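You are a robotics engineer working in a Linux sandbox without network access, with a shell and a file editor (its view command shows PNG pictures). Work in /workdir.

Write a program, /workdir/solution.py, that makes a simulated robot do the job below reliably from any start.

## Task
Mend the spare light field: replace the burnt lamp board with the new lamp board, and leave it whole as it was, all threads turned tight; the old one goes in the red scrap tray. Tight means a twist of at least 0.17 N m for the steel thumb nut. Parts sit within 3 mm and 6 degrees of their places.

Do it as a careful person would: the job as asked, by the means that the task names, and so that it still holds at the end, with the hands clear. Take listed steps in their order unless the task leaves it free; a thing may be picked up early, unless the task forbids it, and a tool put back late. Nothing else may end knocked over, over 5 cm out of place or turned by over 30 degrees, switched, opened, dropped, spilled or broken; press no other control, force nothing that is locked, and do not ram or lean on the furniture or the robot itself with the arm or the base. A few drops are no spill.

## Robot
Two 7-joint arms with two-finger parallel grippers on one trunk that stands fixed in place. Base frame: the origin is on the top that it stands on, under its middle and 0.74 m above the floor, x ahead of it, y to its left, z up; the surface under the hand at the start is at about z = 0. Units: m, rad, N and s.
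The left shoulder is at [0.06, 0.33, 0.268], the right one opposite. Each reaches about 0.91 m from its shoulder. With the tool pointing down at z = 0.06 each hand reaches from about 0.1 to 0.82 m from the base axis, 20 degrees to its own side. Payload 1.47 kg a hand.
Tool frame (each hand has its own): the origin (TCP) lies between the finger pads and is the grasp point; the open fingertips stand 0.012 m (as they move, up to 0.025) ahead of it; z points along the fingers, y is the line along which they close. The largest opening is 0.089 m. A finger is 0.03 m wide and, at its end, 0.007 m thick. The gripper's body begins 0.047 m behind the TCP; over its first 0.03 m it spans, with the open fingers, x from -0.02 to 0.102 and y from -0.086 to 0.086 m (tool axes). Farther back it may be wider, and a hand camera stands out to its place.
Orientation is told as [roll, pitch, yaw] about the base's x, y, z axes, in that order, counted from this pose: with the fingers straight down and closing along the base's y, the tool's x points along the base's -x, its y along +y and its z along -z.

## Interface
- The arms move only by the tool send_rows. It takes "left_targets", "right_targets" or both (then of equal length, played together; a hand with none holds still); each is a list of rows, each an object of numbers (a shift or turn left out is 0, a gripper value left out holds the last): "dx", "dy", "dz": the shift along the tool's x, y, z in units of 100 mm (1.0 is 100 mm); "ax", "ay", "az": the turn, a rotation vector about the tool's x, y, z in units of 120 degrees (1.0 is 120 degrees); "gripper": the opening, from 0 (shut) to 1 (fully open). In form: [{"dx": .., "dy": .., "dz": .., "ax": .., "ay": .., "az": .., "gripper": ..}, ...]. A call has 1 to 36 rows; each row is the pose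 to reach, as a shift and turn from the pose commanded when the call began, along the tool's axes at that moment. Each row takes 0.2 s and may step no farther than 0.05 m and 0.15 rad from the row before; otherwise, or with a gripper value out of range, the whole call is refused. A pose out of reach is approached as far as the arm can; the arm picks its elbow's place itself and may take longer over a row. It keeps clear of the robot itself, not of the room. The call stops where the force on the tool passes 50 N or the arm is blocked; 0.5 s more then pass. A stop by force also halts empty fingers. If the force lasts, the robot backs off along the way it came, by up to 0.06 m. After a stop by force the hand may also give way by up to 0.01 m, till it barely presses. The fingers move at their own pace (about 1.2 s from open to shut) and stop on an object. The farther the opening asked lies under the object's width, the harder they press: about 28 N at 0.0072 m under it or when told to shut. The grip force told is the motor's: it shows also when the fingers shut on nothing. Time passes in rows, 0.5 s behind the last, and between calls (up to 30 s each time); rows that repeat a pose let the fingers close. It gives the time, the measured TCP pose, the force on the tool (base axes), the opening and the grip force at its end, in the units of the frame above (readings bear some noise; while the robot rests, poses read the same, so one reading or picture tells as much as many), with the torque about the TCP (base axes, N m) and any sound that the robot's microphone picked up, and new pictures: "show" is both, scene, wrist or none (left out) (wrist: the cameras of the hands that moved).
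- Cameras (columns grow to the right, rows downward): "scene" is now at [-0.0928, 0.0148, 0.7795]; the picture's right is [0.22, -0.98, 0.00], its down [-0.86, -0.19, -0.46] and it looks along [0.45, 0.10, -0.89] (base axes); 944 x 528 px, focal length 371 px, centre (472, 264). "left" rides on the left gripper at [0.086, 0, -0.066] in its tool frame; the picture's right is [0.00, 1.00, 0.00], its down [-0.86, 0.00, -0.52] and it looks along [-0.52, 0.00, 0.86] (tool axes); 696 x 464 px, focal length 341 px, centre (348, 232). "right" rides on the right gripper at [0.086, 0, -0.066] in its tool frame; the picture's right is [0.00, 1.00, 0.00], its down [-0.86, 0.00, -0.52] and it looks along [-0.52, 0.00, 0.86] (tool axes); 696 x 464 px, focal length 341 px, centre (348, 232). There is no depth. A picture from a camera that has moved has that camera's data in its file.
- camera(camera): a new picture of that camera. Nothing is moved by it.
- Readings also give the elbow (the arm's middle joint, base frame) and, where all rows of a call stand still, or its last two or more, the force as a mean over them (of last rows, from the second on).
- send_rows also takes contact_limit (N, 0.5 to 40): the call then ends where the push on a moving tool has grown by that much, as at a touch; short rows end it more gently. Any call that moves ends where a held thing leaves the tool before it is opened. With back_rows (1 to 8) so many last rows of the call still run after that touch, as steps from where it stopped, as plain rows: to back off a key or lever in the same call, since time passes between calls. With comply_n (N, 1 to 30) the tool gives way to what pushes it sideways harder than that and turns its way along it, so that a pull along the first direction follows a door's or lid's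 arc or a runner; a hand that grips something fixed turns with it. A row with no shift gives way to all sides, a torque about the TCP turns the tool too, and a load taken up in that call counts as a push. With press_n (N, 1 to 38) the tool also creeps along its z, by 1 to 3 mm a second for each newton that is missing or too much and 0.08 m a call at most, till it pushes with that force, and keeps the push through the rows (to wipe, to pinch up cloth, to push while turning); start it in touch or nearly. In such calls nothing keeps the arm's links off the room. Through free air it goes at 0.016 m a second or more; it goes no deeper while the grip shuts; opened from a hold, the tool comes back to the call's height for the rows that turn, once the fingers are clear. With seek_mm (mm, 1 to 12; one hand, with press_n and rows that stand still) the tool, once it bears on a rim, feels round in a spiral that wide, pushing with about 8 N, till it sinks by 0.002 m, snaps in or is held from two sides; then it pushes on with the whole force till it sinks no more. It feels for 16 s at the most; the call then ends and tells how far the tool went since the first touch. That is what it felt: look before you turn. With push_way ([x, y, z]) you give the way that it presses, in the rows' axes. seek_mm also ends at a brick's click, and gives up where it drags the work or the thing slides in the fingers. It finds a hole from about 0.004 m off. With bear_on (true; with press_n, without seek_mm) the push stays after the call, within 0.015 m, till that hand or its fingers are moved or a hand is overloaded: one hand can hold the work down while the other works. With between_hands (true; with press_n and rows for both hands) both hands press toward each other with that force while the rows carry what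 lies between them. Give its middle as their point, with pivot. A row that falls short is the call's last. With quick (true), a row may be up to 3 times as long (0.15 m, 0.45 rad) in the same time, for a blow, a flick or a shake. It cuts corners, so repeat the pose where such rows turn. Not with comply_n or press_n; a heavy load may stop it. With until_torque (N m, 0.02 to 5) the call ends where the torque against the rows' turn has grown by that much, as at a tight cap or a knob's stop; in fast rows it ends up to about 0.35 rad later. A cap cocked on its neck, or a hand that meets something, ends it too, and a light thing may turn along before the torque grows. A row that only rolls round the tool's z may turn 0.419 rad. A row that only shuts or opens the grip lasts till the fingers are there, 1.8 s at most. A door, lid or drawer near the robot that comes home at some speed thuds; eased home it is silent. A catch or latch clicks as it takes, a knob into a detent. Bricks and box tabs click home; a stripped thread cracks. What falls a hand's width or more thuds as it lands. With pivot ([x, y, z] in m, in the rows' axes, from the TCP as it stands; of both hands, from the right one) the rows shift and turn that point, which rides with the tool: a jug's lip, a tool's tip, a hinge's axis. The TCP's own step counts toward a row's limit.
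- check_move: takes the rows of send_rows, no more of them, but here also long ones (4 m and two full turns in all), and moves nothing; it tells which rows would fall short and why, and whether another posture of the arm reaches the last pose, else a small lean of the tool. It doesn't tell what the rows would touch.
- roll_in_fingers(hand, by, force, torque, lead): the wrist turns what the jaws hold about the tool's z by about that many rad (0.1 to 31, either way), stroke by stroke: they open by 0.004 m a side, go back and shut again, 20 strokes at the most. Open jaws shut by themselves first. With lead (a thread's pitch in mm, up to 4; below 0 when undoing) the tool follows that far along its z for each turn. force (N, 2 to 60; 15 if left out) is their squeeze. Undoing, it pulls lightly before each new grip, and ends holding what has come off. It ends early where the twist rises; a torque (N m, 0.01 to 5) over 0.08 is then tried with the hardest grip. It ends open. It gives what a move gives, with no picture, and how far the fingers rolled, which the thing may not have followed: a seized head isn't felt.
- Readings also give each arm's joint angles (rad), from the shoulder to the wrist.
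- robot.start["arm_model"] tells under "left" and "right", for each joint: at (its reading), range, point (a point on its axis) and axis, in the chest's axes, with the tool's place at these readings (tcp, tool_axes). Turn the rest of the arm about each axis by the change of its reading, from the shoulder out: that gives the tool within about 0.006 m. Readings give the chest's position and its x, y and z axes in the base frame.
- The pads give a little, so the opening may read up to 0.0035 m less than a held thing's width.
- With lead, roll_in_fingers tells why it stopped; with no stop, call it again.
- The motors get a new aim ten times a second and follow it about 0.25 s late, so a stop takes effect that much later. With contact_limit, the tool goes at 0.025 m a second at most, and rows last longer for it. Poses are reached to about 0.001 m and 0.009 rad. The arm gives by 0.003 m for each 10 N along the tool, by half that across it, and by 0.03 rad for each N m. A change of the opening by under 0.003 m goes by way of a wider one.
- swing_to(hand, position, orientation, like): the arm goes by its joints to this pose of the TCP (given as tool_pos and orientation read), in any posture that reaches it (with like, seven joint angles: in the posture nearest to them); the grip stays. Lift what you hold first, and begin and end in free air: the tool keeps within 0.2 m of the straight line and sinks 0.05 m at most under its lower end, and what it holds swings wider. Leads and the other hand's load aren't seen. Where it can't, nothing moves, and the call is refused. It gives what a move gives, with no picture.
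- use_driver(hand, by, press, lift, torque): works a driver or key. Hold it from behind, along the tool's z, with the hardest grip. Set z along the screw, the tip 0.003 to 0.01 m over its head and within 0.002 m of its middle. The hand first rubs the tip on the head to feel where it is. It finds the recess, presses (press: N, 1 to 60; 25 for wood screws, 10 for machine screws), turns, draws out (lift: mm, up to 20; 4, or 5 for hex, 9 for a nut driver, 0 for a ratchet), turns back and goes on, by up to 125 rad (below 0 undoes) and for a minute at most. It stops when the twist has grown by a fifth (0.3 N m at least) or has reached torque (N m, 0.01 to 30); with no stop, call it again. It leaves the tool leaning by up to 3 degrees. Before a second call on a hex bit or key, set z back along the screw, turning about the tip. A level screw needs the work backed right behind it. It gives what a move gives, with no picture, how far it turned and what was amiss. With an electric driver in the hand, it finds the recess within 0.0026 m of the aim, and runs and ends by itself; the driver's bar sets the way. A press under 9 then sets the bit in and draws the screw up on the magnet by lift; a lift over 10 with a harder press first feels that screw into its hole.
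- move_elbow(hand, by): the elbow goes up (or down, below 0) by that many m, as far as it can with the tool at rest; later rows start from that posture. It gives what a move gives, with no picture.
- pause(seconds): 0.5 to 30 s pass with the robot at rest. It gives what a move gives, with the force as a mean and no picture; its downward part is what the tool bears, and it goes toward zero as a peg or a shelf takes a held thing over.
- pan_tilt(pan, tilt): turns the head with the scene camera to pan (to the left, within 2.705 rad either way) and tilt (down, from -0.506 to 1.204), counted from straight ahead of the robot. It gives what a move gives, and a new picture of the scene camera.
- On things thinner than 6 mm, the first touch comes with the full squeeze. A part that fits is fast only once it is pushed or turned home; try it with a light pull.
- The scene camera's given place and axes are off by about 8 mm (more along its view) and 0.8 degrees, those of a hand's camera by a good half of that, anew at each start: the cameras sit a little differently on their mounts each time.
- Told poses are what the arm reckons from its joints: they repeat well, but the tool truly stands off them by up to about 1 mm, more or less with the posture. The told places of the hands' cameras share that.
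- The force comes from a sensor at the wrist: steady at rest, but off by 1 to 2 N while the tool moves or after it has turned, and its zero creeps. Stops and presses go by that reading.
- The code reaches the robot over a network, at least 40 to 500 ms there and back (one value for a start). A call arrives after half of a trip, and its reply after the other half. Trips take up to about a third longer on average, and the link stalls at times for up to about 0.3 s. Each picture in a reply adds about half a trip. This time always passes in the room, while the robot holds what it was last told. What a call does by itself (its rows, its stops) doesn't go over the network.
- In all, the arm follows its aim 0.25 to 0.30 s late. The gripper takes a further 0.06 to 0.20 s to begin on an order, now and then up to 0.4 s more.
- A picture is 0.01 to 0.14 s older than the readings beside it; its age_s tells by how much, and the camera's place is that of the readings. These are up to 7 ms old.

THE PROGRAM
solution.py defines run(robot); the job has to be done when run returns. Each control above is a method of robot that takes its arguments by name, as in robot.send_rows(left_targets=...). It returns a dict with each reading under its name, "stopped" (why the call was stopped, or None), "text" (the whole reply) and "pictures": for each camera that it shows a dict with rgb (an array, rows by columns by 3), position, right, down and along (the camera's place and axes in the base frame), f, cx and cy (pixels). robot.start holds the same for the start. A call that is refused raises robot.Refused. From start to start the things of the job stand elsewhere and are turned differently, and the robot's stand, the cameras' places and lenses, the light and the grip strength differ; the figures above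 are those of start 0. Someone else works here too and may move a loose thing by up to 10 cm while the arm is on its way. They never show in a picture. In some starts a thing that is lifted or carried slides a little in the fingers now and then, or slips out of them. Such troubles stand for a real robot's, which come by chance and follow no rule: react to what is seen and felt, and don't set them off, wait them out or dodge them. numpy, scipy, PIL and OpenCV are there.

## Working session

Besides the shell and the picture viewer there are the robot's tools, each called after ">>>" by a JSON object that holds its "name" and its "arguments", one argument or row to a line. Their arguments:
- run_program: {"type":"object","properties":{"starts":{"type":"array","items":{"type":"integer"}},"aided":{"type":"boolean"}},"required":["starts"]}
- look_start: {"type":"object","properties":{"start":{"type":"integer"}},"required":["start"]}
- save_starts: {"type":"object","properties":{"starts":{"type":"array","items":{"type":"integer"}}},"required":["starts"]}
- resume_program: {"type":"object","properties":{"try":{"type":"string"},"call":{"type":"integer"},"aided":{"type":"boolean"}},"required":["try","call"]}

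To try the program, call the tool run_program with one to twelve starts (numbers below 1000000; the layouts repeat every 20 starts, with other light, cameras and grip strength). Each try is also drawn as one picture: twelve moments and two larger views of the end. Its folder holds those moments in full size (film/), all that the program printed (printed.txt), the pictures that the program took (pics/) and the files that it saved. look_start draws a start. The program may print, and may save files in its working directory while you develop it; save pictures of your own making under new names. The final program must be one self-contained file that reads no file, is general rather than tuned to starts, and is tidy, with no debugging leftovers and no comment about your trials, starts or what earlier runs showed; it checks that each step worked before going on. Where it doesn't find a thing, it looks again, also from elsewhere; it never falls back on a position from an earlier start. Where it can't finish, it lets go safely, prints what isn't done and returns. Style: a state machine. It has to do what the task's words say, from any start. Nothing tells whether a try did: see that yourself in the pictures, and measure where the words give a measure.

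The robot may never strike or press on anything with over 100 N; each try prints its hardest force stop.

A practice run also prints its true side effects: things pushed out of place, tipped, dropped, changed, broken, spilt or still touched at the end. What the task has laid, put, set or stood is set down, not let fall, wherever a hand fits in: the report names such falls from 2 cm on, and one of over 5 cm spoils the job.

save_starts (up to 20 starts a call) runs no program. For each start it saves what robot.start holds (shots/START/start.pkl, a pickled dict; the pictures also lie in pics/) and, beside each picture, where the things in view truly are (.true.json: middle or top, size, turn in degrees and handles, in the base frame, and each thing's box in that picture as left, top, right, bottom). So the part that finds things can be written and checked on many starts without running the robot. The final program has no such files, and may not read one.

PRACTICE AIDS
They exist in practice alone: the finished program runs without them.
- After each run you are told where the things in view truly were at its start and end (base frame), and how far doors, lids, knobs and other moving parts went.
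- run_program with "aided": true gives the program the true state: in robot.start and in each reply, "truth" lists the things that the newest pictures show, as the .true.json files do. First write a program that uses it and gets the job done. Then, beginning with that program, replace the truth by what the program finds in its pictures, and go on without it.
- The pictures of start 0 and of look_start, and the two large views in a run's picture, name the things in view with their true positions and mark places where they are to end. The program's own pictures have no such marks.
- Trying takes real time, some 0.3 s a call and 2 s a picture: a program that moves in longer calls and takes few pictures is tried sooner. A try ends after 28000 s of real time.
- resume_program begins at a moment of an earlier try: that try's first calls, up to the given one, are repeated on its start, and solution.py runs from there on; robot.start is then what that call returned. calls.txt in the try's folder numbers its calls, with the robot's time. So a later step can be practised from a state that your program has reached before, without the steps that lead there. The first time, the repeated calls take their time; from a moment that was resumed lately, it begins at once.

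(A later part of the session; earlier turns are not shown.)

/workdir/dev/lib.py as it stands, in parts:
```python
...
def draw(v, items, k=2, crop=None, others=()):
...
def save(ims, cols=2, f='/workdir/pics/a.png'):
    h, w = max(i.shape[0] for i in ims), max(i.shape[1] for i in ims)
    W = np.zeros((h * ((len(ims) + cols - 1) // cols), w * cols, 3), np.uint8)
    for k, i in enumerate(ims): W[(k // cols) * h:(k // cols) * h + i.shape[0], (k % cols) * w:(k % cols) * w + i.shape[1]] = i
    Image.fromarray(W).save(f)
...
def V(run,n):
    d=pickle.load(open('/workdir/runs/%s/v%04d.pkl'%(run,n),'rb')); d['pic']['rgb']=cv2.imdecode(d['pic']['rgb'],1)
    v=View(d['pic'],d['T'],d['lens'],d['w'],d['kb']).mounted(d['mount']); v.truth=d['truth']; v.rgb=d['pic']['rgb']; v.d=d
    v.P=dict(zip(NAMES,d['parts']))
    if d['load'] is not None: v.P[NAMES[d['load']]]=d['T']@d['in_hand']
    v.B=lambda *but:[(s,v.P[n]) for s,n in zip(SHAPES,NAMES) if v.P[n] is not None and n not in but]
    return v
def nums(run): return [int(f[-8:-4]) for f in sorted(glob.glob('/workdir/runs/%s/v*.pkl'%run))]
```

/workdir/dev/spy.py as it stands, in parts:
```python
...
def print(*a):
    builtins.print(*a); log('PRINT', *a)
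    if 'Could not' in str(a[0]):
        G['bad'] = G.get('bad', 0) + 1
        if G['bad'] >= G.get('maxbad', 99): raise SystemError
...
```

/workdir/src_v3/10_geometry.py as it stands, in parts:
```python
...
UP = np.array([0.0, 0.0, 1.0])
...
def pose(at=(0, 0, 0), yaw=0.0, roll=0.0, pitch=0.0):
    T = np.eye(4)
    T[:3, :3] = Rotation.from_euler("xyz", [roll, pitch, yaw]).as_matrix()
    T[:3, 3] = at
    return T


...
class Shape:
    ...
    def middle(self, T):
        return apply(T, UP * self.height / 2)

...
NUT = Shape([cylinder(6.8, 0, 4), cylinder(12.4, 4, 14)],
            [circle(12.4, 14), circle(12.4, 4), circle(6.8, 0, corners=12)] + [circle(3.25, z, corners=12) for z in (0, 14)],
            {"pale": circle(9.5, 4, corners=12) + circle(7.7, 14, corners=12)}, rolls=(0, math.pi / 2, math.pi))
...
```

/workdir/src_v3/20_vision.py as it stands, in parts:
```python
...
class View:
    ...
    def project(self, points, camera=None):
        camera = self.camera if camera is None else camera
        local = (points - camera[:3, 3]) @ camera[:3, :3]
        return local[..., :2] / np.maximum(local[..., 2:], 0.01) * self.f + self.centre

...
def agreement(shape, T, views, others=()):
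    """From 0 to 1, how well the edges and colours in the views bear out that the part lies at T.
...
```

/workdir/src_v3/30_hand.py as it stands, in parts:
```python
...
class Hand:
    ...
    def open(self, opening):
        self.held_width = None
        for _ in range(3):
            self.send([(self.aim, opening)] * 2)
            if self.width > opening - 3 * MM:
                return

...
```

>>> {"name": "run_program", "arguments": {
  "starts": [11,14,16,17,18,19,8,3],
  "aided": true
}}

```text
start 11: the program ran to its end; ended at 1094 s after 515 calls; force stops 0; side effects: none; picture: runs/014_start11/film.png
truly, at the start (base frame, m): light field housing middle [0.224, 0.048, 0.036], turned -90.0 degrees; new lamp board middle [0.391, 0.109, 0.018], turned -94.0 degrees; opal pane middle [0.224, 0.048, 0.049], turned -90.0 degrees; wooden field frame middle [0.224, 0.048, 0.054], turned -90.0 degrees; steel thumb nut middle [0.224, 0.116, 0.057], turned -90.0 degrees; steel thumb nut middle [0.225, -0.02, 0.057], turned -90.0 degrees; scrap tray top [0.212, -0.152, 0.013], turned 90.0 degrees; light field leaflet middle [0.568, 0.179, 0.133], turned -86.0 degrees; repair kit board middle [0.286, 0.049, 0.005], turned -90.0 degrees; red scrap tray middle [0.212, -0.152, 0.02], turned -90.0 degrees
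truly, at the end (base frame, m): light field housing middle [0.224, 0.048, 0.036], turned -90.0 degrees; opal pane middle [0.224, 0.048, 0.049], turned -90.0 degrees; wooden field frame middle [0.225, 0.048, 0.054], turned -90.0 degrees; steel thumb nut middle [0.224, 0.116, 0.057], turned -155.0 degrees; steel thumb nut middle [0.224, -0.02, 0.057], turned 131.0 degrees; burnt lamp board middle [0.213, -0.152, 0.022], turned -90.0 degrees; scrap tray top [0.212, -0.152, 0.013], turned 90.0 degrees; repair kit board middle [0.286, 0.048, 0.005], turned -90.0 degrees; red scrap tray middle [0.212, -0.152, 0.02], turned -90.0 degrees; light field leaflet middle [0.568, 0.179, 0.133], turned -86.0 degrees
Done: the light field is closed with the new lamp board, and the burnt one lies in the scrap tray.

start 14: the program ran to its end; ended at 1258 s after 621 calls; force stops 0; side effects: none; picture: runs/014_start14/film.png
truly, at the start (base frame, m): light field housing middle [0.226, -0.004, 0.036], turned -89.0 degrees; new lamp board middle [0.395, 0.295, 0.016], turned -89.0 degrees; opal pane middle [0.226, -0.004, 0.049], turned -89.0 degrees; wooden field frame middle [0.226, -0.004, 0.054], turned -89.0 degrees; steel thumb nut middle [0.225, 0.064, 0.057], turned -89.0 degrees; steel thumb nut middle [0.226, -0.072, 0.057], turned -89.0 degrees; scrap tray top [0.215, -0.204, 0.013], turned 91.0 degrees; light field leaflet middle [0.546, -0.017, 0.133], turned -91.0 degrees; repair kit board middle [0.288, -0.003, 0.005], turned -89.0 degrees; red scrap tray middle [0.215, -0.204, 0.02], turned -89.0 degrees; calculator middle [0.575, -0.625, 0.01], turned -82.0 degrees
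truly, at the end (base frame, m): light field housing middle [0.225, -0.003, 0.036], turned -89.0 degrees; opal pane middle [0.226, -0.004, 0.049], turned -89.0 degrees; wooden field frame middle [0.226, -0.003, 0.054], turned -89.0 degrees; steel thumb nut middle [0.225, 0.065, 0.057], turned -168.0 degrees; steel thumb nut middle [0.226, -0.071, 0.057], turned 169.0 degrees; burnt lamp board middle [0.215, -0.204, 0.022], turned -89.0 degrees; scrap tray top [0.215, -0.204, 0.013], turned 91.0 degrees; repair kit board middle [0.288, -0.003, 0.005], turned -89.0 degrees; light field leaflet middle [0.553, -0.017, 0.133], turned -90.0 degrees; red scrap tray middle [0.215, -0.204, 0.02], turned -89.0 degrees
Could not put the frame back yet: the part slipped out of the fingers
Could not put the frame back yet: the fingers did not get around the frame
Could not put the frame back yet: the fingers did not get around the frame
Could not put the frame back yet: the fingers did not get around the frame
Could not put the frame back yet: the fingers did not get around the frame
Done: the light field is closed with the new lamp board, and the burnt one lies in the scrap tray.

start 16: the program ran to its end; ended at 1200 s after 514 calls; force stops 0; side effects: none; picture: runs/014_start16/film.png
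truly, at the start (base frame, m): light field housing middle [0.238, -0.005, 0.036], turned -90.0 degrees; new lamp board middle [0.401, 0.263, 0.018], turned -103.0 degrees; opal pane middle [0.238, -0.005, 0.049], turned -90.0 degrees; wooden field frame middle [0.238, -0.005, 0.054], turned -90.0 degrees; steel thumb nut middle [0.238, 0.063, 0.057], turned -90.0 degrees; steel thumb nut middle [0.238, -0.073, 0.057], turned -90.0 degrees; scrap tray top [0.225, -0.205, 0.013], turned 90.0 degrees; red scrap tray middle [0.225, -0.205, 0.02], turned -90.0 degrees; light field leaflet middle [0.558, -0.026, 0.133], turned -90.0 degrees; repair kit board middle [0.3, -0.005, 0.005], turned -90.0 degrees
truly, at the end (base frame, m): light field housing middle [0.238, -0.005, 0.036], turned -90.0 degrees; opal pane middle [0.238, -0.005, 0.049], turned -90.0 degrees; wooden field frame middle [0.239, -0.004, 0.054], turned -90.0 degrees; steel thumb nut middle [0.238, 0.063, 0.057], turned 179.0 degrees; steel thumb nut middle [0.238, -0.073, 0.057], turned 179.0 degrees; burnt lamp board middle [0.225, -0.205, 0.022], turned -90.0 degrees; scrap tray top [0.225, -0.205, 0.013], turned 90.0 degrees; repair kit board middle [0.3, -0.005, 0.005], turned -90.0 degrees; light field leaflet middle [0.558, -0.026, 0.133], turned -90.0 degrees; red scrap tray middle [0.225, -0.205, 0.02], turned -90.0 degrees
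Done: the light field is closed with the new lamp board, and the burnt one lies in the scrap tray.

start 17: the program ran to its end; ended at 930 s after 502 calls; force stops 0; side effects: none; picture: runs/014_start17/film.png
truly, at the start (base frame, m): light field housing middle [0.288, 0.095, 0.036], turned -90.0 degrees; new lamp board middle [0.433, 0.101, 0.018], turned -97.0 degrees; opal pane middle [0.288, 0.095, 0.049], turned -90.0 degrees; wooden field frame middle [0.288, 0.095, 0.054], turned -90.0 degrees; steel thumb nut middle [0.288, 0.163, 0.057], turned -90.0 degrees; steel thumb nut middle [0.288, 0.027, 0.057], turned -90.0 degrees; scrap tray top [0.275, -0.105, 0.013], turned 90.0 degrees; red scrap tray middle [0.275, -0.105, 0.02], turned -90.0 degrees; light field leaflet middle [0.617, 0.021, 0.133], turned -88.0 degrees; repair kit board middle [0.35, 0.095, 0.005], turned -90.0 degrees
truly, at the end (base frame, m): light field housing middle [0.287, 0.095, 0.036], turned -90.0 degrees; opal pane middle [0.287, 0.096, 0.049], turned -90.0 degrees; wooden field frame middle [0.288, 0.095, 0.054], turned -90.0 degrees; steel thumb nut middle [0.288, 0.163, 0.057], turned 180.0 degrees; steel thumb nut middle [0.287, 0.027, 0.057], turned -139.0 degrees; burnt lamp board middle [0.275, -0.105, 0.022], turned -90.0 degrees; scrap tray top [0.275, -0.105, 0.013], turned 90.0 degrees; repair kit board middle [0.35, 0.095, 0.005], turned -90.0 degrees; light field leaflet middle [0.617, 0.021, 0.133], turned -88.0 degrees; red scrap tray middle [0.275, -0.105, 0.02], turned -90.0 degrees
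Done: the light field is closed with the new lamp board, and the burnt one lies in the scrap tray.

start 18: the program ran to its end; ended at 1060 s after 511 calls; force stops 0; side effects: none; picture: runs/014_start18/film.png
truly, at the start (base frame, m): light field housing middle [0.238, 0.045, 0.036], turned -90.0 degrees; new lamp board middle [0.41, 0.341, 0.016], turned 122.0 degrees; opal pane middle [0.238, 0.045, 0.049], turned -90.0 degrees; wooden field frame middle [0.238, 0.045, 0.054], turned -90.0 degrees; steel thumb nut middle [0.238, 0.113, 0.057], turned -90.0 degrees; steel thumb nut middle [0.238, -0.023, 0.057], turned -90.0 degrees; scrap tray top [0.225, -0.155, 0.013], turned 90.0 degrees; light field leaflet middle [0.573, 0.015, 0.133], turned -89.0 degrees; red scrap tray middle [0.225, -0.155, 0.02], turned -90.0 degrees; repair kit board middle [0.3, 0.045, 0.005], turned -90.0 degrees
truly, at the end (base frame, m): light field housing middle [0.238, 0.045, 0.036], turned -90.0 degrees; opal pane middle [0.238, 0.045, 0.049], turned -90.0 degrees; wooden field frame middle [0.238, 0.045, 0.054], turned -90.0 degrees; steel thumb nut middle [0.238, 0.113, 0.057], turned 134.0 degrees; steel thumb nut middle [0.238, -0.023, 0.057], turned 145.0 degrees; burnt lamp board middle [0.225, -0.156, 0.022], turned -90.0 degrees; scrap tray top [0.225, -0.155, 0.013], turned 90.0 degrees; repair kit board middle [0.3, 0.045, 0.005], turned -90.0 degrees; light field leaflet middle [0.573, 0.015, 0.133], turned -89.0 degrees; red scrap tray middle [0.225, -0.155, 0.02], turned -90.0 degrees
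Done: the light field is closed with the new lamp board, and the burnt one lies in the scrap tray.

start 19: the program ran to its end; ended at 1013 s after 525 calls; force stops 0; side effects: none; picture: runs/014_start19/film.png
truly, at the start (base frame, m): light field housing middle [0.238, 0.045, 0.036], turned -90.0 degrees; new lamp board middle [0.388, 0.292, 0.018], turned -9.0 degrees; opal pane middle [0.238, 0.045, 0.049], turned -90.0 degrees; wooden field frame middle [0.238, 0.045, 0.054], turned -90.0 degrees; steel thumb nut middle [0.238, 0.113, 0.057], turned -90.0 degrees; steel thumb nut middle [0.238, -0.023, 0.057], turned -90.0 degrees; scrap tray top [0.225, -0.155, 0.013], turned 90.0 degrees; light field leaflet middle [0.57, 0.083, 0.133], turned -88.0 degrees; red scrap tray middle [0.225, -0.155, 0.02], turned -90.0 degrees; repair kit board middle [0.3, 0.045, 0.005], turned -90.0 degrees
truly, at the end (base frame, m): light field housing middle [0.238, 0.045, 0.036], turned -90.0 degrees; opal pane middle [0.237, 0.044, 0.049], turned -90.0 degrees; wooden field frame middle [0.238, 0.045, 0.054], turned -90.0 degrees; steel thumb nut middle [0.238, 0.113, 0.057], turned -151.0 degrees; steel thumb nut middle [0.238, -0.023, 0.057], turned -151.0 degrees; burnt lamp board middle [0.225, -0.155, 0.022], turned -90.0 degrees; scrap tray top [0.225, -0.155, 0.013], turned 90.0 degrees; repair kit board middle [0.3, 0.045, 0.005], turned -90.0 degrees; light field leaflet middle [0.57, 0.083, 0.133], turned -88.0 degrees; red scrap tray middle [0.225, -0.155, 0.02], turned -90.0 degrees
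Done: the light field is closed with the new lamp board, and the burnt one lies in the scrap tray.

start 8: the program ran to its end; ended at 1050 s after 521 calls; force stops 0; side effects: none; picture: runs/014_start8/film.png
truly, at the start (base frame, m): light field housing middle [0.288, 0.095, 0.036], turned -90.0 degrees; new lamp board middle [0.43, 0.295, 0.018], turned -90.0 degrees; opal pane middle [0.288, 0.095, 0.049], turned -90.0 degrees; wooden field frame middle [0.288, 0.095, 0.054], turned -90.0 degrees; steel thumb nut middle [0.288, 0.163, 0.057], turned -90.0 degrees; steel thumb nut middle [0.288, 0.027, 0.057], turned -90.0 degrees; scrap tray top [0.275, -0.105, 0.013], turned 90.0 degrees; red scrap tray middle [0.275, -0.105, 0.02], turned -90.0 degrees; light field leaflet middle [0.605, 0.095, 0.133], turned -90.0 degrees; repair kit board middle [0.35, 0.095, 0.005], turned -90.0 degrees
truly, at the end (base frame, m): light field housing middle [0.288, 0.095, 0.036], turned -90.0 degrees; opal pane middle [0.288, 0.095, 0.049], turned -90.0 degrees; wooden field frame middle [0.288, 0.095, 0.054], turned -90.0 degrees; steel thumb nut middle [0.288, 0.163, 0.057], turned 178.0 degrees; steel thumb nut middle [0.287, 0.027, 0.057], turned 148.0 degrees; burnt lamp board middle [0.275, -0.105, 0.022], turned -90.0 degrees; scrap tray top [0.275, -0.105, 0.013], turned 90.0 degrees; repair kit board middle [0.35, 0.095, 0.005], turned -90.0 degrees; light field leaflet middle [0.605, 0.095, 0.133], turned -90.0 degrees; red scrap tray middle [0.275, -0.105, 0.02], turned -90.0 degrees
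Done: the light field is closed with the new lamp board, and the burnt one lies in the scrap tray.

start 3: the program ran to its end; ended at 586 s after 235 calls; force stops 0; side effects: none; picture: runs/014_start3/film.png
truly, at the start (base frame, m): light field housing middle [0.238, 0.045, 0.036], turned -90.0 degrees; new lamp board middle [0.388, 0.141, 0.018], turned 165.0 degrees; opal pane middle [0.238, 0.045, 0.049], turned -90.0 degrees; wooden field frame middle [0.238, 0.045, 0.054], turned -90.0 degrees; steel thumb nut middle [0.238, 0.113, 0.057], turned -90.0 degrees; steel thumb nut middle [0.238, -0.023, 0.057], turned -90.0 degrees; scrap tray top [0.225, -0.155, 0.013], turned 90.0 degrees; light field leaflet middle [0.565, 0.053, 0.133], turned -89.0 degrees; red scrap tray middle [0.225, -0.155, 0.02], turned -90.0 degrees; repair kit board middle [0.3, 0.045, 0.005], turned -90.0 degrees
truly, at the end (base frame, m): light field housing middle [0.238, 0.045, 0.036], turned -90.0 degrees; new lamp board middle [0.388, 0.141, 0.018], turned 165.0 degrees; opal pane middle [0.238, 0.045, 0.049], turned -90.0 degrees; wooden field frame middle [0.238, 0.045, 0.054], turned -90.0 degrees; steel thumb nut middle [0.346, 0.221, 0.021], turned -180.0 degrees; steel thumb nut middle [0.321, -0.127, 0.016], turned -67.0 degrees; scrap tray top [0.225, -0.155, 0.013], turned 90.0 degrees; red scrap tray middle [0.225, -0.155, 0.02], turned -90.0 degrees; repair kit board middle [0.3, 0.045, 0.005], turned -90.0 degrees; light field leaflet middle [0.565, 0.053, 0.133], turned -89.0 degrees
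Could not undo the second thumb nut yet: the part slipped out of the fingers
Could not undo the second thumb nut yet: the thumb nut is no longer where it was
Could not undo the second thumb nut yet: the arm fell short of a pose
Could not undo the second thumb nut yet: the thumb nut is nowhere to be seen
Could not undo the second thumb nut yet: the thumb nut is nowhere to be seen
Could not undo the second thumb nut yet: the thumb nut is nowhere to be seen
dev stop
```

```bash
cd /workdir && python dev/sum.py 014; grep -v '      \. ' runs/014_start3/log.txt | cut -c1-260 | tail -70
```

```text
014_start3 585.9 el 0.46 F3 tz [] q [(0.0, 'new#28'), (0.01, 'nut#202')] <#108 the part slipped out of the fingers> <#125 the thumb nut is no longer where it was> <#140 the arm fell short of a pose> NC#173 <#189 the thumb nut is nowhere to be seen> NC#202 <#214 the thumb nut is nowhere to be seen> <#235 the thumb nut is nowhere to be seen> <#235 585.9 #235 PRINT dev stop>
014_start8 1049.8 el 0.41 F3 tz [] q [(0.0, 'new#28'), (0.41, 'nut#184')] |new -0 |pan 1 |fra 0 |thu -0 |thu -0
014_start11 1093.5 el 0.43 F3 tz [] q [(0.0, 'new#28'), (0.57, 'nut#91')] |new 1 |pan 0 |fra 3 |thu -0 |thu -1
014_start14 1257.4 el 0.30 F5 tz [] q [(0.0, 'new#28'), (0.09, 'field#335')] |new 0 |pan 0 |fra <#326 the part slipped out of the fingers> |fra <#351 the fingers did not get around the frame> |fra <#372 the fingers did not get around the frame> |fra <#393 the fingers did not get around the frame> |fra <#414 the fingers did not get around the frame> |fra 2 |thu 1 |thu -0
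014_start16 1199.8 el 0.45 F2 tz [] q [(0.0, 'new#28'), (0.52, 'nut#426')] |new -0 |pan 0 |fra 3 |thu -1 |thu slid#444[0 0 5] -1
014_start17 930.1 el 0.42 F3 tz [] q [(0.0, 'new#28'), (0.53, 'nut#335')] |new -0 |pan 0 |fra 0 |thu 0 |thu -1
014_start18 1060.3 el 0.45 F4 tz [] q [(0.0, 'new#28'), (0.4, 'nut#179')] |new 1 |pan 1 |fra 0 |thu -0 |thu -1
014_start19 1012.7 el 0.43 F2 tz [] q [(0.0, 'new#28'), (0.41, 'nut#76')] |new 2 2 2 |pan 1 |fra 3 |thu -0 |thu 0
 348.5 #130 STATE undo thumb nut
 355.6 #135    refine2 nut [264.  152.4  16. ] y-85.8 t175.0 ERR [1.  0.4 0. ] y-31.0 t180 q0.62
 355.6 #135    refine2 nut [263.6 152.8  15.8] y-92.5 t7.8 ERR [ 0.6  0.8 -0.2] y-31.0 t180 q0.54
 366.8 #140 PRINT Could not undo the second thumb nut yet: the arm fell short of a pose
 366.8 #140 STATE recover 
 377.7 #145 STATE undo thumb nut
 384.9 #150    refine2 nut [264.  152.2  16.4] y-91.7 t175.6 ERR [1.  0.2 0.4] y-31.0 t180 q0.63
 384.9 #150    refine2 nut [264.3 152.4  12.7] y-97.5 t5.5 ERR [ 1.3  0.4 -3.3] y-31.0 t180 q0.50
 400.5 #158   reached nut [263.9 151.9  15.9] y-90.0 t180.0 ERR [ 0.9 -0.1 -0.1] y-31.0 t180 cost 8.12 [ -9.49   0.   -15.45]
 407.1 #161    refine1 nut [263.5 152.4  45. ] y-89.4 t179.0 ERR [0.5 2.4 1. ] y-23.0 t180 q0.46
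 407.1 #161    refine1 nut [263.5 152.8  45. ] y-90.5 t179.0 ERR [0.5 2.8 1. ] y-23.0 t180 q0.42
 407.1 #161   in hand [-0.82 -0.07 17.72] [  -0.08 -179.28   30.23]
 416.8 #165    refine1 nut [346.5 221.2  40. ] y-142.7 t89.9 ERR [0.5 1.2 1. ] y180.0 t91 q0.34
 416.8 #165    refine1 nut [346.3 221.2  39.9] y-180.0 t90.0 ERR [0.3 1.2 0.9] y180.0 t91 q0.40
 416.8 #165   in hand [-0.84 -0.09 17.68] [ -0.11 178.94  30.42]
 421.3 #167    refine1 nut [347.  221.2  25.9] y-147.7 t89.9 ERR [1.  1.2 1.9] y180.0 t91 q0.35
 421.3 #167    refine1 nut [346.8 220.9  24.8] y21.3 t90.1 ERR [0.8 0.9 0.8] y180.0 t91 q0.43
 421.3 #167   in hand [-0.83 -0.09 17.62] [  -0.09 -179.41   30.31]
 421.3 #167   lowered -0.0 goal [346.45 227.98  24.87] off [ 0.32 -0.06 -0.01] tilt 90.1
 430.7 #173    refine2 nut [346.6 221.2  20.5] y-166.8 t89.7 ERR [ 0.6  0.2 -0.5] y-180.0 t90 q0.25
 430.7 #173    refine2 nut [346.7 217.4  20.3] y134.4 t88.7 ERR [ 0.7 -3.6 -0.7] y-180.0 t90 q0.17
 430.7 #173   NOT CONFIRMED thumb nut
 437.3 #177    refine2 nut [236.5 113.5  49.9] y90.9 t4.6 ERR [-109.5 -107.5   28.9] y-180.0 t90 q0.15
 437.3 #177    search nut ['nut [448.1 222.8  12. ] y8.8 t59.4 ERR [102.1   1.8  -9. ] y-180.0 t90 q0.09', 'nut [450.3 172.5   8.4] y-70.5 t79.1 ERR [104.3 -48.5 -12.6] y-180.0 t90 q0.07']
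 437.3 #177    search nut ['nut [453.1 209.8  10.2] y-64.2 t118.7 ERR [107.1 -11.2 -10.8] y-180.0 t90 q0.20', 'nut [451.2 204.9  15.5] y-47.3 t119.9 ERR [105.2 -16.1  -5.5] y-180.0 t90 q0.11']
 437.3 #177    search nut ['nut [446.  217.3  24.6] y-64.6 t112.7 ERR [100.   -3.7   3.6] y-180.0 t90 q0.16', 'nut [450.7 221.7  13.8] y-61.1 t116.6 ERR [104.7   0.7  -7.2] y-180.0 t90 q0.11']
 450.3 #183    refine3 nut [236.8 112.9  54.7] y90.2 t3.4 ERR [-109.2 -108.1   33.7] y-180.0 t90 q0.05
 450.3 #183    search nut ['nut [474.9 198.5  16.4] y-112.7 t74.8 ERR [128.9 -22.5  -4.6] y-180.0 t90 q0.06', 'nut [476.9 193.5  12.2] y23.4 t67.0 ERR [130.9 -27.5  -8.8] y-180.0 t90 q0.06']
 450.3 #183    search nut ['nut [451.7 218.3  17.8] y-89.4 t115.6 ERR [105.7  -2.7  -3.2] y-180.0 t90 q0.15', 'nut [480.3 -43.4  17. ] y93.0 t70.5 ERR [159.3  83.6   1. ] y-67.0 t0 q0.08']
 450.3 #183    search nut ['nut [454.7 -41.6  16.1] y-55.2 t129.6 ERR [133.7  85.4   0.1] y-67.0 t0 q0.04', 'nut [273.8  53.9  68.6] y89.4 t87.0 ERR [ -72.2 -167.1   47.6] y-180.0 t90 q0.00']
 469.2 #189    refine3 nut [238.4 112.3  55.2] y89.1 t5.0 ERR [-107.6 -108.7   34.2] y-180.0 t90 q0.06
 469.2 #189    search nut ['nut [ 450.  -103.3    8.9] y-168.0 t69.9 ERR [129.   23.7  -7.1] y-67.0 t0 q0.08', 'nut [447.8 225.6  15.3] y47.0 t64.1 ERR [101.8   4.6  -5.7] y-180.0 t90 q0.06']
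 469.2 #189    search nut ['nut [446.9 181.3  18.5] y-92.8 t113.1 ERR [100.9 -39.7  -2.5] y-180.0 t90 q0.18', 'nut [444.3 222.7  17.6] y78.9 t76.2 ERR [98.3  1.7 -3.4] y-180.0 t90 q0.12']
 469.2 #189    search nut ['nut [446.9 195.6  17.5] y46.3 t113.9 ERR [100.9 -25.4  -3.5] y-180.0 t90 q0.12', 'nut [444.1 160.6  24.6] y-98.2 t108.7 ERR [ 98.1 -60.4   3.6] y-180.0 t90 q0.10']
 469.2 #189 PRINT Could not undo the second thumb nut yet: the thumb nut is nowhere to be seen
 469.2 #189 STATE recover 
 483.3 #194 STATE undo thumb nut
 489.6 #198    refine2 nut [238.6 112.2  54.6] y90.0 t5.2 ERR [-107.4 -108.8   33.6] y-180.0 t90 q0.07
 489.6 #198    search nut ['nut [447.6 250.5  12.8] y-81.6 t66.8 ERR [101.6  29.5  -8.2] y-180.0 t90 q0.11', 'nut [446.3 181.1  18.4] y60.6 t77.0 ERR [100.3 -39.9  -2.6] y-180.0 t90 q0.06']
 489.6 #198    search nut ['nut [443.2 228.5  21.9] y94.2 t84.0 ERR [97.2  7.5  0.9] y-180.0 t90 q0.12', 'nut [461.5 236.   13.1] y-75.1 t119.7 ERR [115.5  15.   -7.9] y-180.0 t90 q0.08']
 489.6 #198    search nut ['nut [444.7 212.6  25.8] y-97.3 t111.5 ERR [98.7 -8.4  4.8] y-180.0 t90 q0.25', 'nut [446.4 228.6  21.5] y109.6 t119.7 ERR [100.4   7.6   0.5] y-180.0 t90 q0.14']
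 498.4 #202    refine2 nut [444.5 212.1  27.5] y-97.3 t111.3 ERR [98.5 -8.9  6.5] y-180.0 t90 q0.01
 498.4 #202    refine2 nut [439.8 211.9  26.1] y-95.2 t71.5 ERR [93.8 -9.1  5.1] y-180.0 t90 q0.03
 498.4 #202   NOT CONFIRMED thumb nut
 512.7 #208    refine3 nut [237.4 113.6  56. ] y90.2 t2.2 ERR [-108.6 -107.4   35. ] y-180.0 t90 q0.07
 512.7 #208    search nut ['nut [453.2  97.4  11.4] y83.0 t67.6 ERR [ 107.2 -123.6   -9.6] y-180.0 t90 q0.10', 'nut [448.8 170.   11.8] y-26.4 t73.2 ERR [102.8 -51.   -9.2] y-180.0 t90 q0.08']
 512.7 #208    search nut ['nut [475.5 194.   15.3] y50.9 t70.4 ERR [129.5 -27.   -5.7] y-180.0 t90 q0.14', 'nut [449.2 183.4  13.1] y-80.8 t117.4 ERR [103.2 -37.6  -7.9] y-180.0 t90 q0.08']
 512.7 #208    search nut ['nut [444.4 188.3  26.8] y-144.8 t120.9 ERR [ 98.4 -32.7   5.8] y-180.0 t90 q0.07', 'nut [451.2  78.8  17.6] y-29.3 t132.4 ERR [ 105.2 -142.2   -3.4] y-180.0 t90 q0.07']
 530.8 #214    refine3 nut [237.6 112.9  55.6] y89.7 t2.7 ERR [-108.4 -108.1   34.6] y-180.0 t90 q0.07
 530.8 #214    search nut ['nut [445.9 216.3  14.8] y-107.5 t63.7 ERR [99.9 -4.7 -6.2] y-180.0 t90 q0.12', 'nut [447.2 205.4  13. ] y-23.3 t75.6 ERR [101.2 -15.6  -8. ] y-180.0 t90 q0.07']
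 530.8 #214    search nut ['nut [448.1 232.5  12.1] y-80.4 t111.4 ERR [102.1  11.5  -8.9] y-180.0 t90 q0.10', 'nut [443.1 236.7  20.4] y103.7 t80.3 ERR [97.1 15.7 -0.6] y-180.0 t90 q0.08']
 530.8 #214    search nut ['nut [445.7 211.7  18.5] y106.2 t112.1 ERR [99.7 -9.3 -2.5] y-180.0 t90 q0.09', 'nut [444.1 198.9  25.3] y24.5 t118.4 ERR [ 98.1 -22.1   4.3] y-180.0 t90 q0.09']
 530.8 #214 PRINT Could not undo the second thumb nut yet: the thumb nut is nowhere to be seen
 530.8 #214 STATE recover 
 545.0 #219 STATE undo thumb nut
 551.1 #223    refine2 nut [238.9 112.   56.6] y90.2 t2.2 ERR [-107.1 -109.    35.6] y-180.0 t90 q0.13
 551.1 #223    search nut ['nut [449.6 169.    7.6] y-131.5 t75.4 ERR [103.6 -52.  -13.4] y-180.0 t90 q0.09', 'nut [447.6 134.3  15.7] y-43.8 t71.8 ERR [101.6 -86.7  -5.3] y-180.0 t90 q0.04']
 551.1 #223    search nut ['nut [447.4 230.8  10.3] y90.6 t82.3 ERR [101.4   9.8 -10.7] y-180.0 t90 q0.12', 'nut [444.5 198.9  23.3] y81.4 t76.5 ERR [ 98.5 -22.1   2.3] y-180.0 t90 q0.11']
 551.1 #223    search nut ['nut [460.4 219.5  15.5] y83.9 t113.6 ERR [114.4  -1.5  -5.5] y-180.0 t90 q0.11', 'nut [447.9 213.7  20.2] y130.2 t118.7 ERR [101.9  -7.3  -0.8] y-180.0 t90 q0.08']
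 565.1 #229    refine3 nut [237.6 113.5  57. ] y90.2 t1.5 ERR [-108.4 -107.5   36. ] y-180.0 t90 q0.07
 565.1 #229    search nut ['nut [447.7 175.3  13.4] y-95.2 t73.4 ERR [101.7 -45.7  -7.6] y-180.0 t90 q0.08', 'nut [474.9 200.3  17.7] y74.9 t76.7 ERR [128.9 -20.7  -3.3] y-180.0 t90 q0.07']
 565.1 #229    search nut ['nut [443.5 196.8  24. ] y95.5 t70.4 ERR [ 97.5 -24.2   3. ] y-180.0 t90 q0.09', 'nut [446.6  73.2  16.4] y82.4 t70.7 ERR [ 100.6 -147.8   -4.6] y-180.0 t90 q0.07']
 565.1 #229    search nut ['nut [447.   99.6  24.1] y-68.0 t112.0 ERR [ 101.  -121.4    3.1] y-180.0 t90 q0.14', 'nut [448.  107.9  23.3] y108.8 t118.7 ERR [ 102.  -113.1    2.3] y-180.0 t90 q0.06']
 585.9 #235    refine3 nut [237.8 112.8  55.2] y90.2 t1.1 ERR [-108.2 -108.2   34.2] y-180.0 t90 q0.06
 585.9 #235    search nut ['nut [444.6 163.2  23. ] y-106.7 t72.6 ERR [ 98.6 -57.8   2. ] y-180.0 t90 q0.07', 'nut [448.1 126.9  10.9] y-74.7 t82.0 ERR [102.1 -94.1 -10.1] y-180.0 t90 q0.04']
 585.9 #235    search nut ['nut [448.4 204.7  15.4] y-99.0 t113.8 ERR [102.4 -16.3  -5.6] y-180.0 t90 q0.10', 'nut [447.8 125.6  15.1] y70.4 t73.0 ERR [101.8 -95.4  -5.9] y-180.0 t90 q0.06']
 585.9 #235    search nut ['nut [446.4 217.9  17.6] y104.7 t111.2 ERR [100.4  -3.1  -3.4] y-180.0 t90 q0.17', 'nut [446.7 217.2  16.5] y127.6 t110.6 ERR [100.7  -3.8  -4.5] y-180.0 t90 q0.09']
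 585.9 #235 PRINT Could not undo the second thumb nut yet: the thumb nut is nowhere to be seen
 585.9 #235 PRINT dev stop
 585.9 #235 END cpu 80.870032076
```

View /workdir/runs/014_start3/film.png

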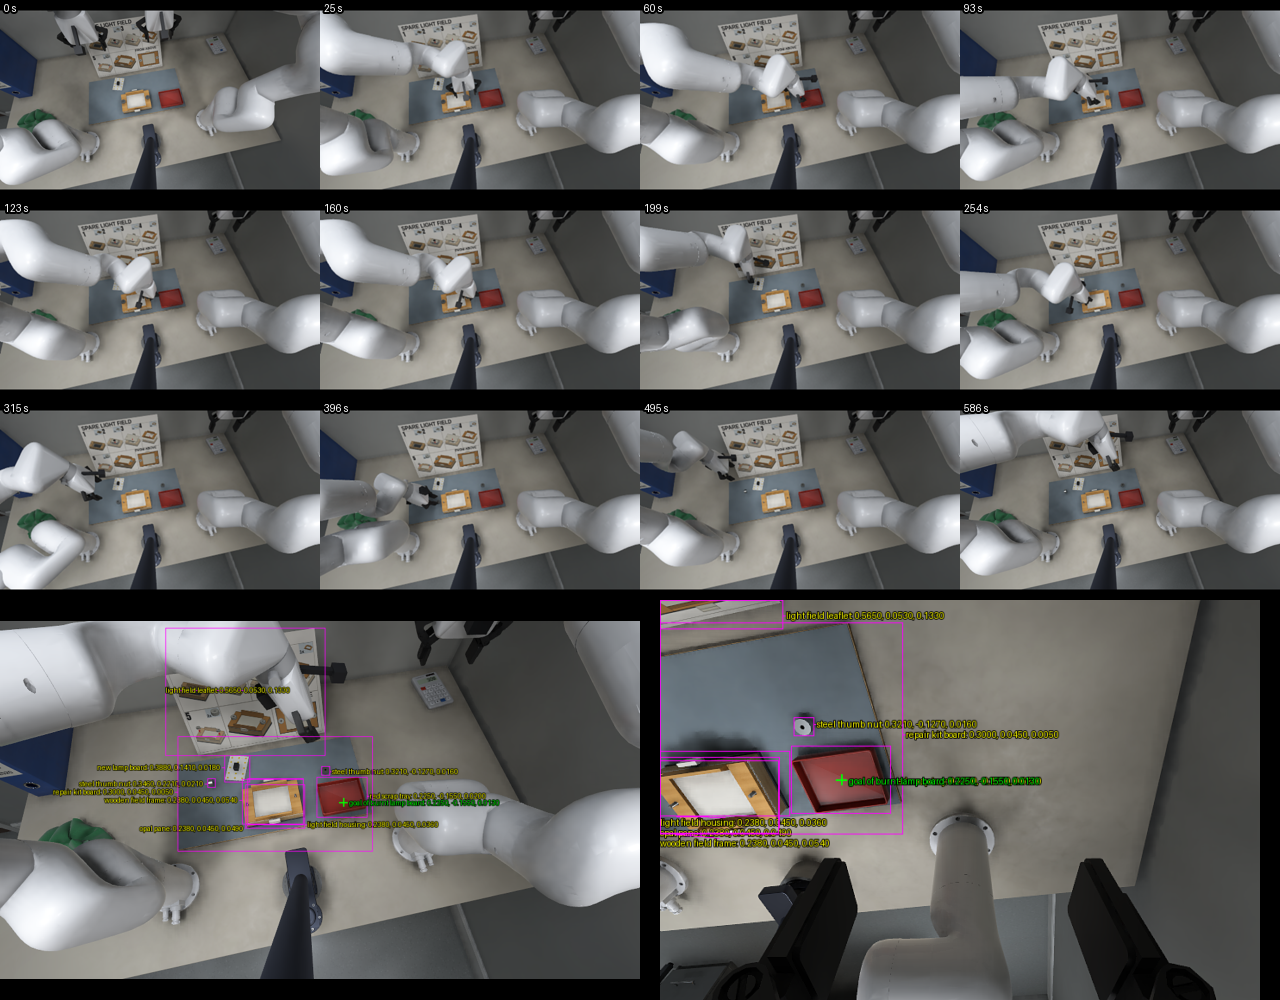

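```bash
cd /workdir && grep -n -v '      \. ' runs/014_start3/log.txt | cut -c1-260 | sed -n 28,60p; cat dev/show.py; python - <<'E'
exec(open('dev/lib.py').read())
run='014_start3'
print([n for n in nums(run) if n>100 and n<200])
ims=[]
T=pose((0.346,0.2212,0.021),math.radians(-90),pitch=math.pi/2)@pose(-UP*0.007)
for n in [165,167,171,173,175,177]:
    v=V(run,n)
    P=v.P['nut1'] if n<170 else T
    if P is None: P=T
    c=v.project(NUT.middle(P)[None])[0].astype(int)
    cr=(max(c[0]-55,0),max(c[1]-55,0),c[0]+55,c[1]+55)
    ims+= [draw(v,[],3,cr),draw(v,[(NUT,P)],3,cr)]
    print(n,agreement(NUT,P,[v]))
save(ims,4)
E
```

```text
100: 191.5 #72 STATE undo thumb nut
105: 198.8 #76    refine2 new [388.7 141.8  16.7] y165.4 t0.4 ERR [ 0.7  0.8 -1.3] y165.0 t0 q0.70
111: 206.7 #81    refine2 nut [ 322.2 -126.7   15.6] y90.0 t0.8 ERR [ 1.2  0.3 -0.4] y-67.0 t0 q0.67
112: 206.7 #81    refine2 nut [ 322.2 -126.8   19.7] y90.0 t179.0 ERR [1.2 0.2 3.7] y-67.0 t0 q0.42
117: 213.6 #85    refine2 field frame [238.7  45.1  53.8] y90.3 t0.6 ERR [ 0.7  0.1 -0.2] y-90.0 t0 q0.76
118: 213.6 #85   field housing [238.6  45.2  35.5] y90.2 t0.0 ERR [ 0.6  0.2 -0.5] y-90.0 t0
123: 220.0 #89    refine2 nut [238.7 113.2  56.8] y90.1 t0.3 ERR [ 0.7  0.2 -0.2] y-90.0 t0 q0.82
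124: 220.0 #89    refine2 nut [238.8 113.2  60.9] y90.1 t179.3 ERR [0.8 0.2 3.9] y-90.0 t0 q0.52
131: 231.6 #95   reached nut [238.8 113.2  56.9] y90.0 t0.0 ERR [ 0.8  0.2 -0.1] y-90.0 t0 cost 0.00 [ 0.  0. 28.]
144: 300.1 #107    refine1 nut [238.5 113.3  83.5] y89.9 t0.5 ERR [0.5 0.3 0.5] y23.0 t0 q0.66
145: 300.1 #107   in hand [ 0.12 -0.04 27.87] [-179.67   -0.05   -0.63]
147: 302.8 #108 PRINT Could not undo the second thumb nut yet: the part slipped out of the fingers
148: 302.8 #108 STATE recover 
154: 313.1 #113 STATE undo thumb nut
159: 318.8 #117    refine2 nut [237.9 113.4  58.9] y90.2 t0.5 ERR [-25.1 -38.6  42.9] y-31.0 t180 q0.04
160: 318.8 #117    search nut ['nut [264.  150.   14.8] y-50.9 t10.7 ERR [ 1.  -2.  -1.2] y-31.0 t180 q0.61', 'nut [264.  149.8  15.3] y162.3 t12.6 ERR [ 1.  -2.2 -0.7] y-31.0 t180 q0.60']
161: 318.8 #117    search nut ['nut [263.9 151.2  15.5] y-150.0 t178.9 ERR [ 0.9 -0.8 -0.5] y-31.0 t180 q0.57', 'nut [263.9 154.9   9.7] y-83.4 t150.5 ERR [ 0.9  2.9 -6.3] y-31.0 t180 q0.43']
162: 318.8 #117    search nut ['nut [263.9 151.2  15.6] y170.6 t179.3 ERR [ 0.9 -0.8 -0.4] y-31.0 t180 q0.60', 'nut [263.9 151.2  15.5] y-129.4 t179.0 ERR [ 0.9 -0.8 -0.5] y-31.0 t180 q0.60']
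167: 327.2 #121    refine2 nut [264.1 151.3  15.8] y-44.5 t5.9 ERR [ 1.1 -0.7 -0.2] y-31.0 t180 q0.51
168: 327.2 #121    refine2 nut [263.9 151.6  16.2] y-44.7 t177.4 ERR [ 0.9 -0.4  0.2] y-31.0 t180 q0.54
172: 337.4 #125 PRINT Could not undo the second thumb nut yet: the thumb nut is no longer where it was
173: 337.4 #125 STATE recover 
179: 348.5 #130 STATE undo thumb nut
185: 355.6 #135    refine2 nut [264.  152.4  16. ] y-85.8 t175.0 ERR [1.  0.4 0. ] y-31.0 t180 q0.62
186: 355.6 #135    refine2 nut [263.6 152.8  15.8] y-92.5 t7.8 ERR [ 0.6  0.8 -0.2] y-31.0 t180 q0.54
191: 366.8 #140 PRINT Could not undo the second thumb nut yet: the arm fell short of a pose
192: 366.8 #140 STATE recover 
198: 377.7 #145 STATE undo thumb nut
204: 384.9 #150    refine2 nut [264.  152.2  16.4] y-91.7 t175.6 ERR [1.  0.2 0.4] y-31.0 t180 q0.63
205: 384.9 #150    refine2 nut [264.3 152.4  12.7] y-97.5 t5.5 ERR [ 1.3  0.4 -3.3] y-31.0 t180 q0.50
213: 400.5 #158   reached nut [263.9 151.9  15.9] y-90.0 t180.0 ERR [ 0.9 -0.1 -0.1] y-31.0 t180 cost 8.12 [ -9.49   0.   -15.45]
217: 407.1 #161    refine1 nut [263.5 152.4  45. ] y-89.4 t179.0 ERR [0.5 2.4 1. ] y-23.0 t180 q0.46
218: 407.1 #161    refine1 nut [263.5 152.8  45. ] y-90.5 t179.0 ERR [0.5 2.8 1. ] y-23.0 t180 q0.42
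"""show.py run cols n n n [o]"""
exec(open('/workdir/dev/lib.py').read())
a=sys.argv[1:]; ov='o' in a; a=[x for x in a if x!='o']; N=nums(a[0])
vs=[V(a[0],max(k for k in N if k<=int(n))) for n in a[2:]]
save([draw(v,v.B(),1) if ov else v.rgb for v in vs],int(a[1]))
[107, 115, 117, 119, 121, 125, 133, 135, 139, 148, 150, 154, 161, 165, 167, 171, 173, 175, 177, 179, 181, 183, 185, 187, 189, 196, 198]
165 0.4018056254955436
167 0.38714048748187707
171 0.04908111264870963
173 0.1213685945988519
175 0.019274715886897498
177 0.15496260156537314
```

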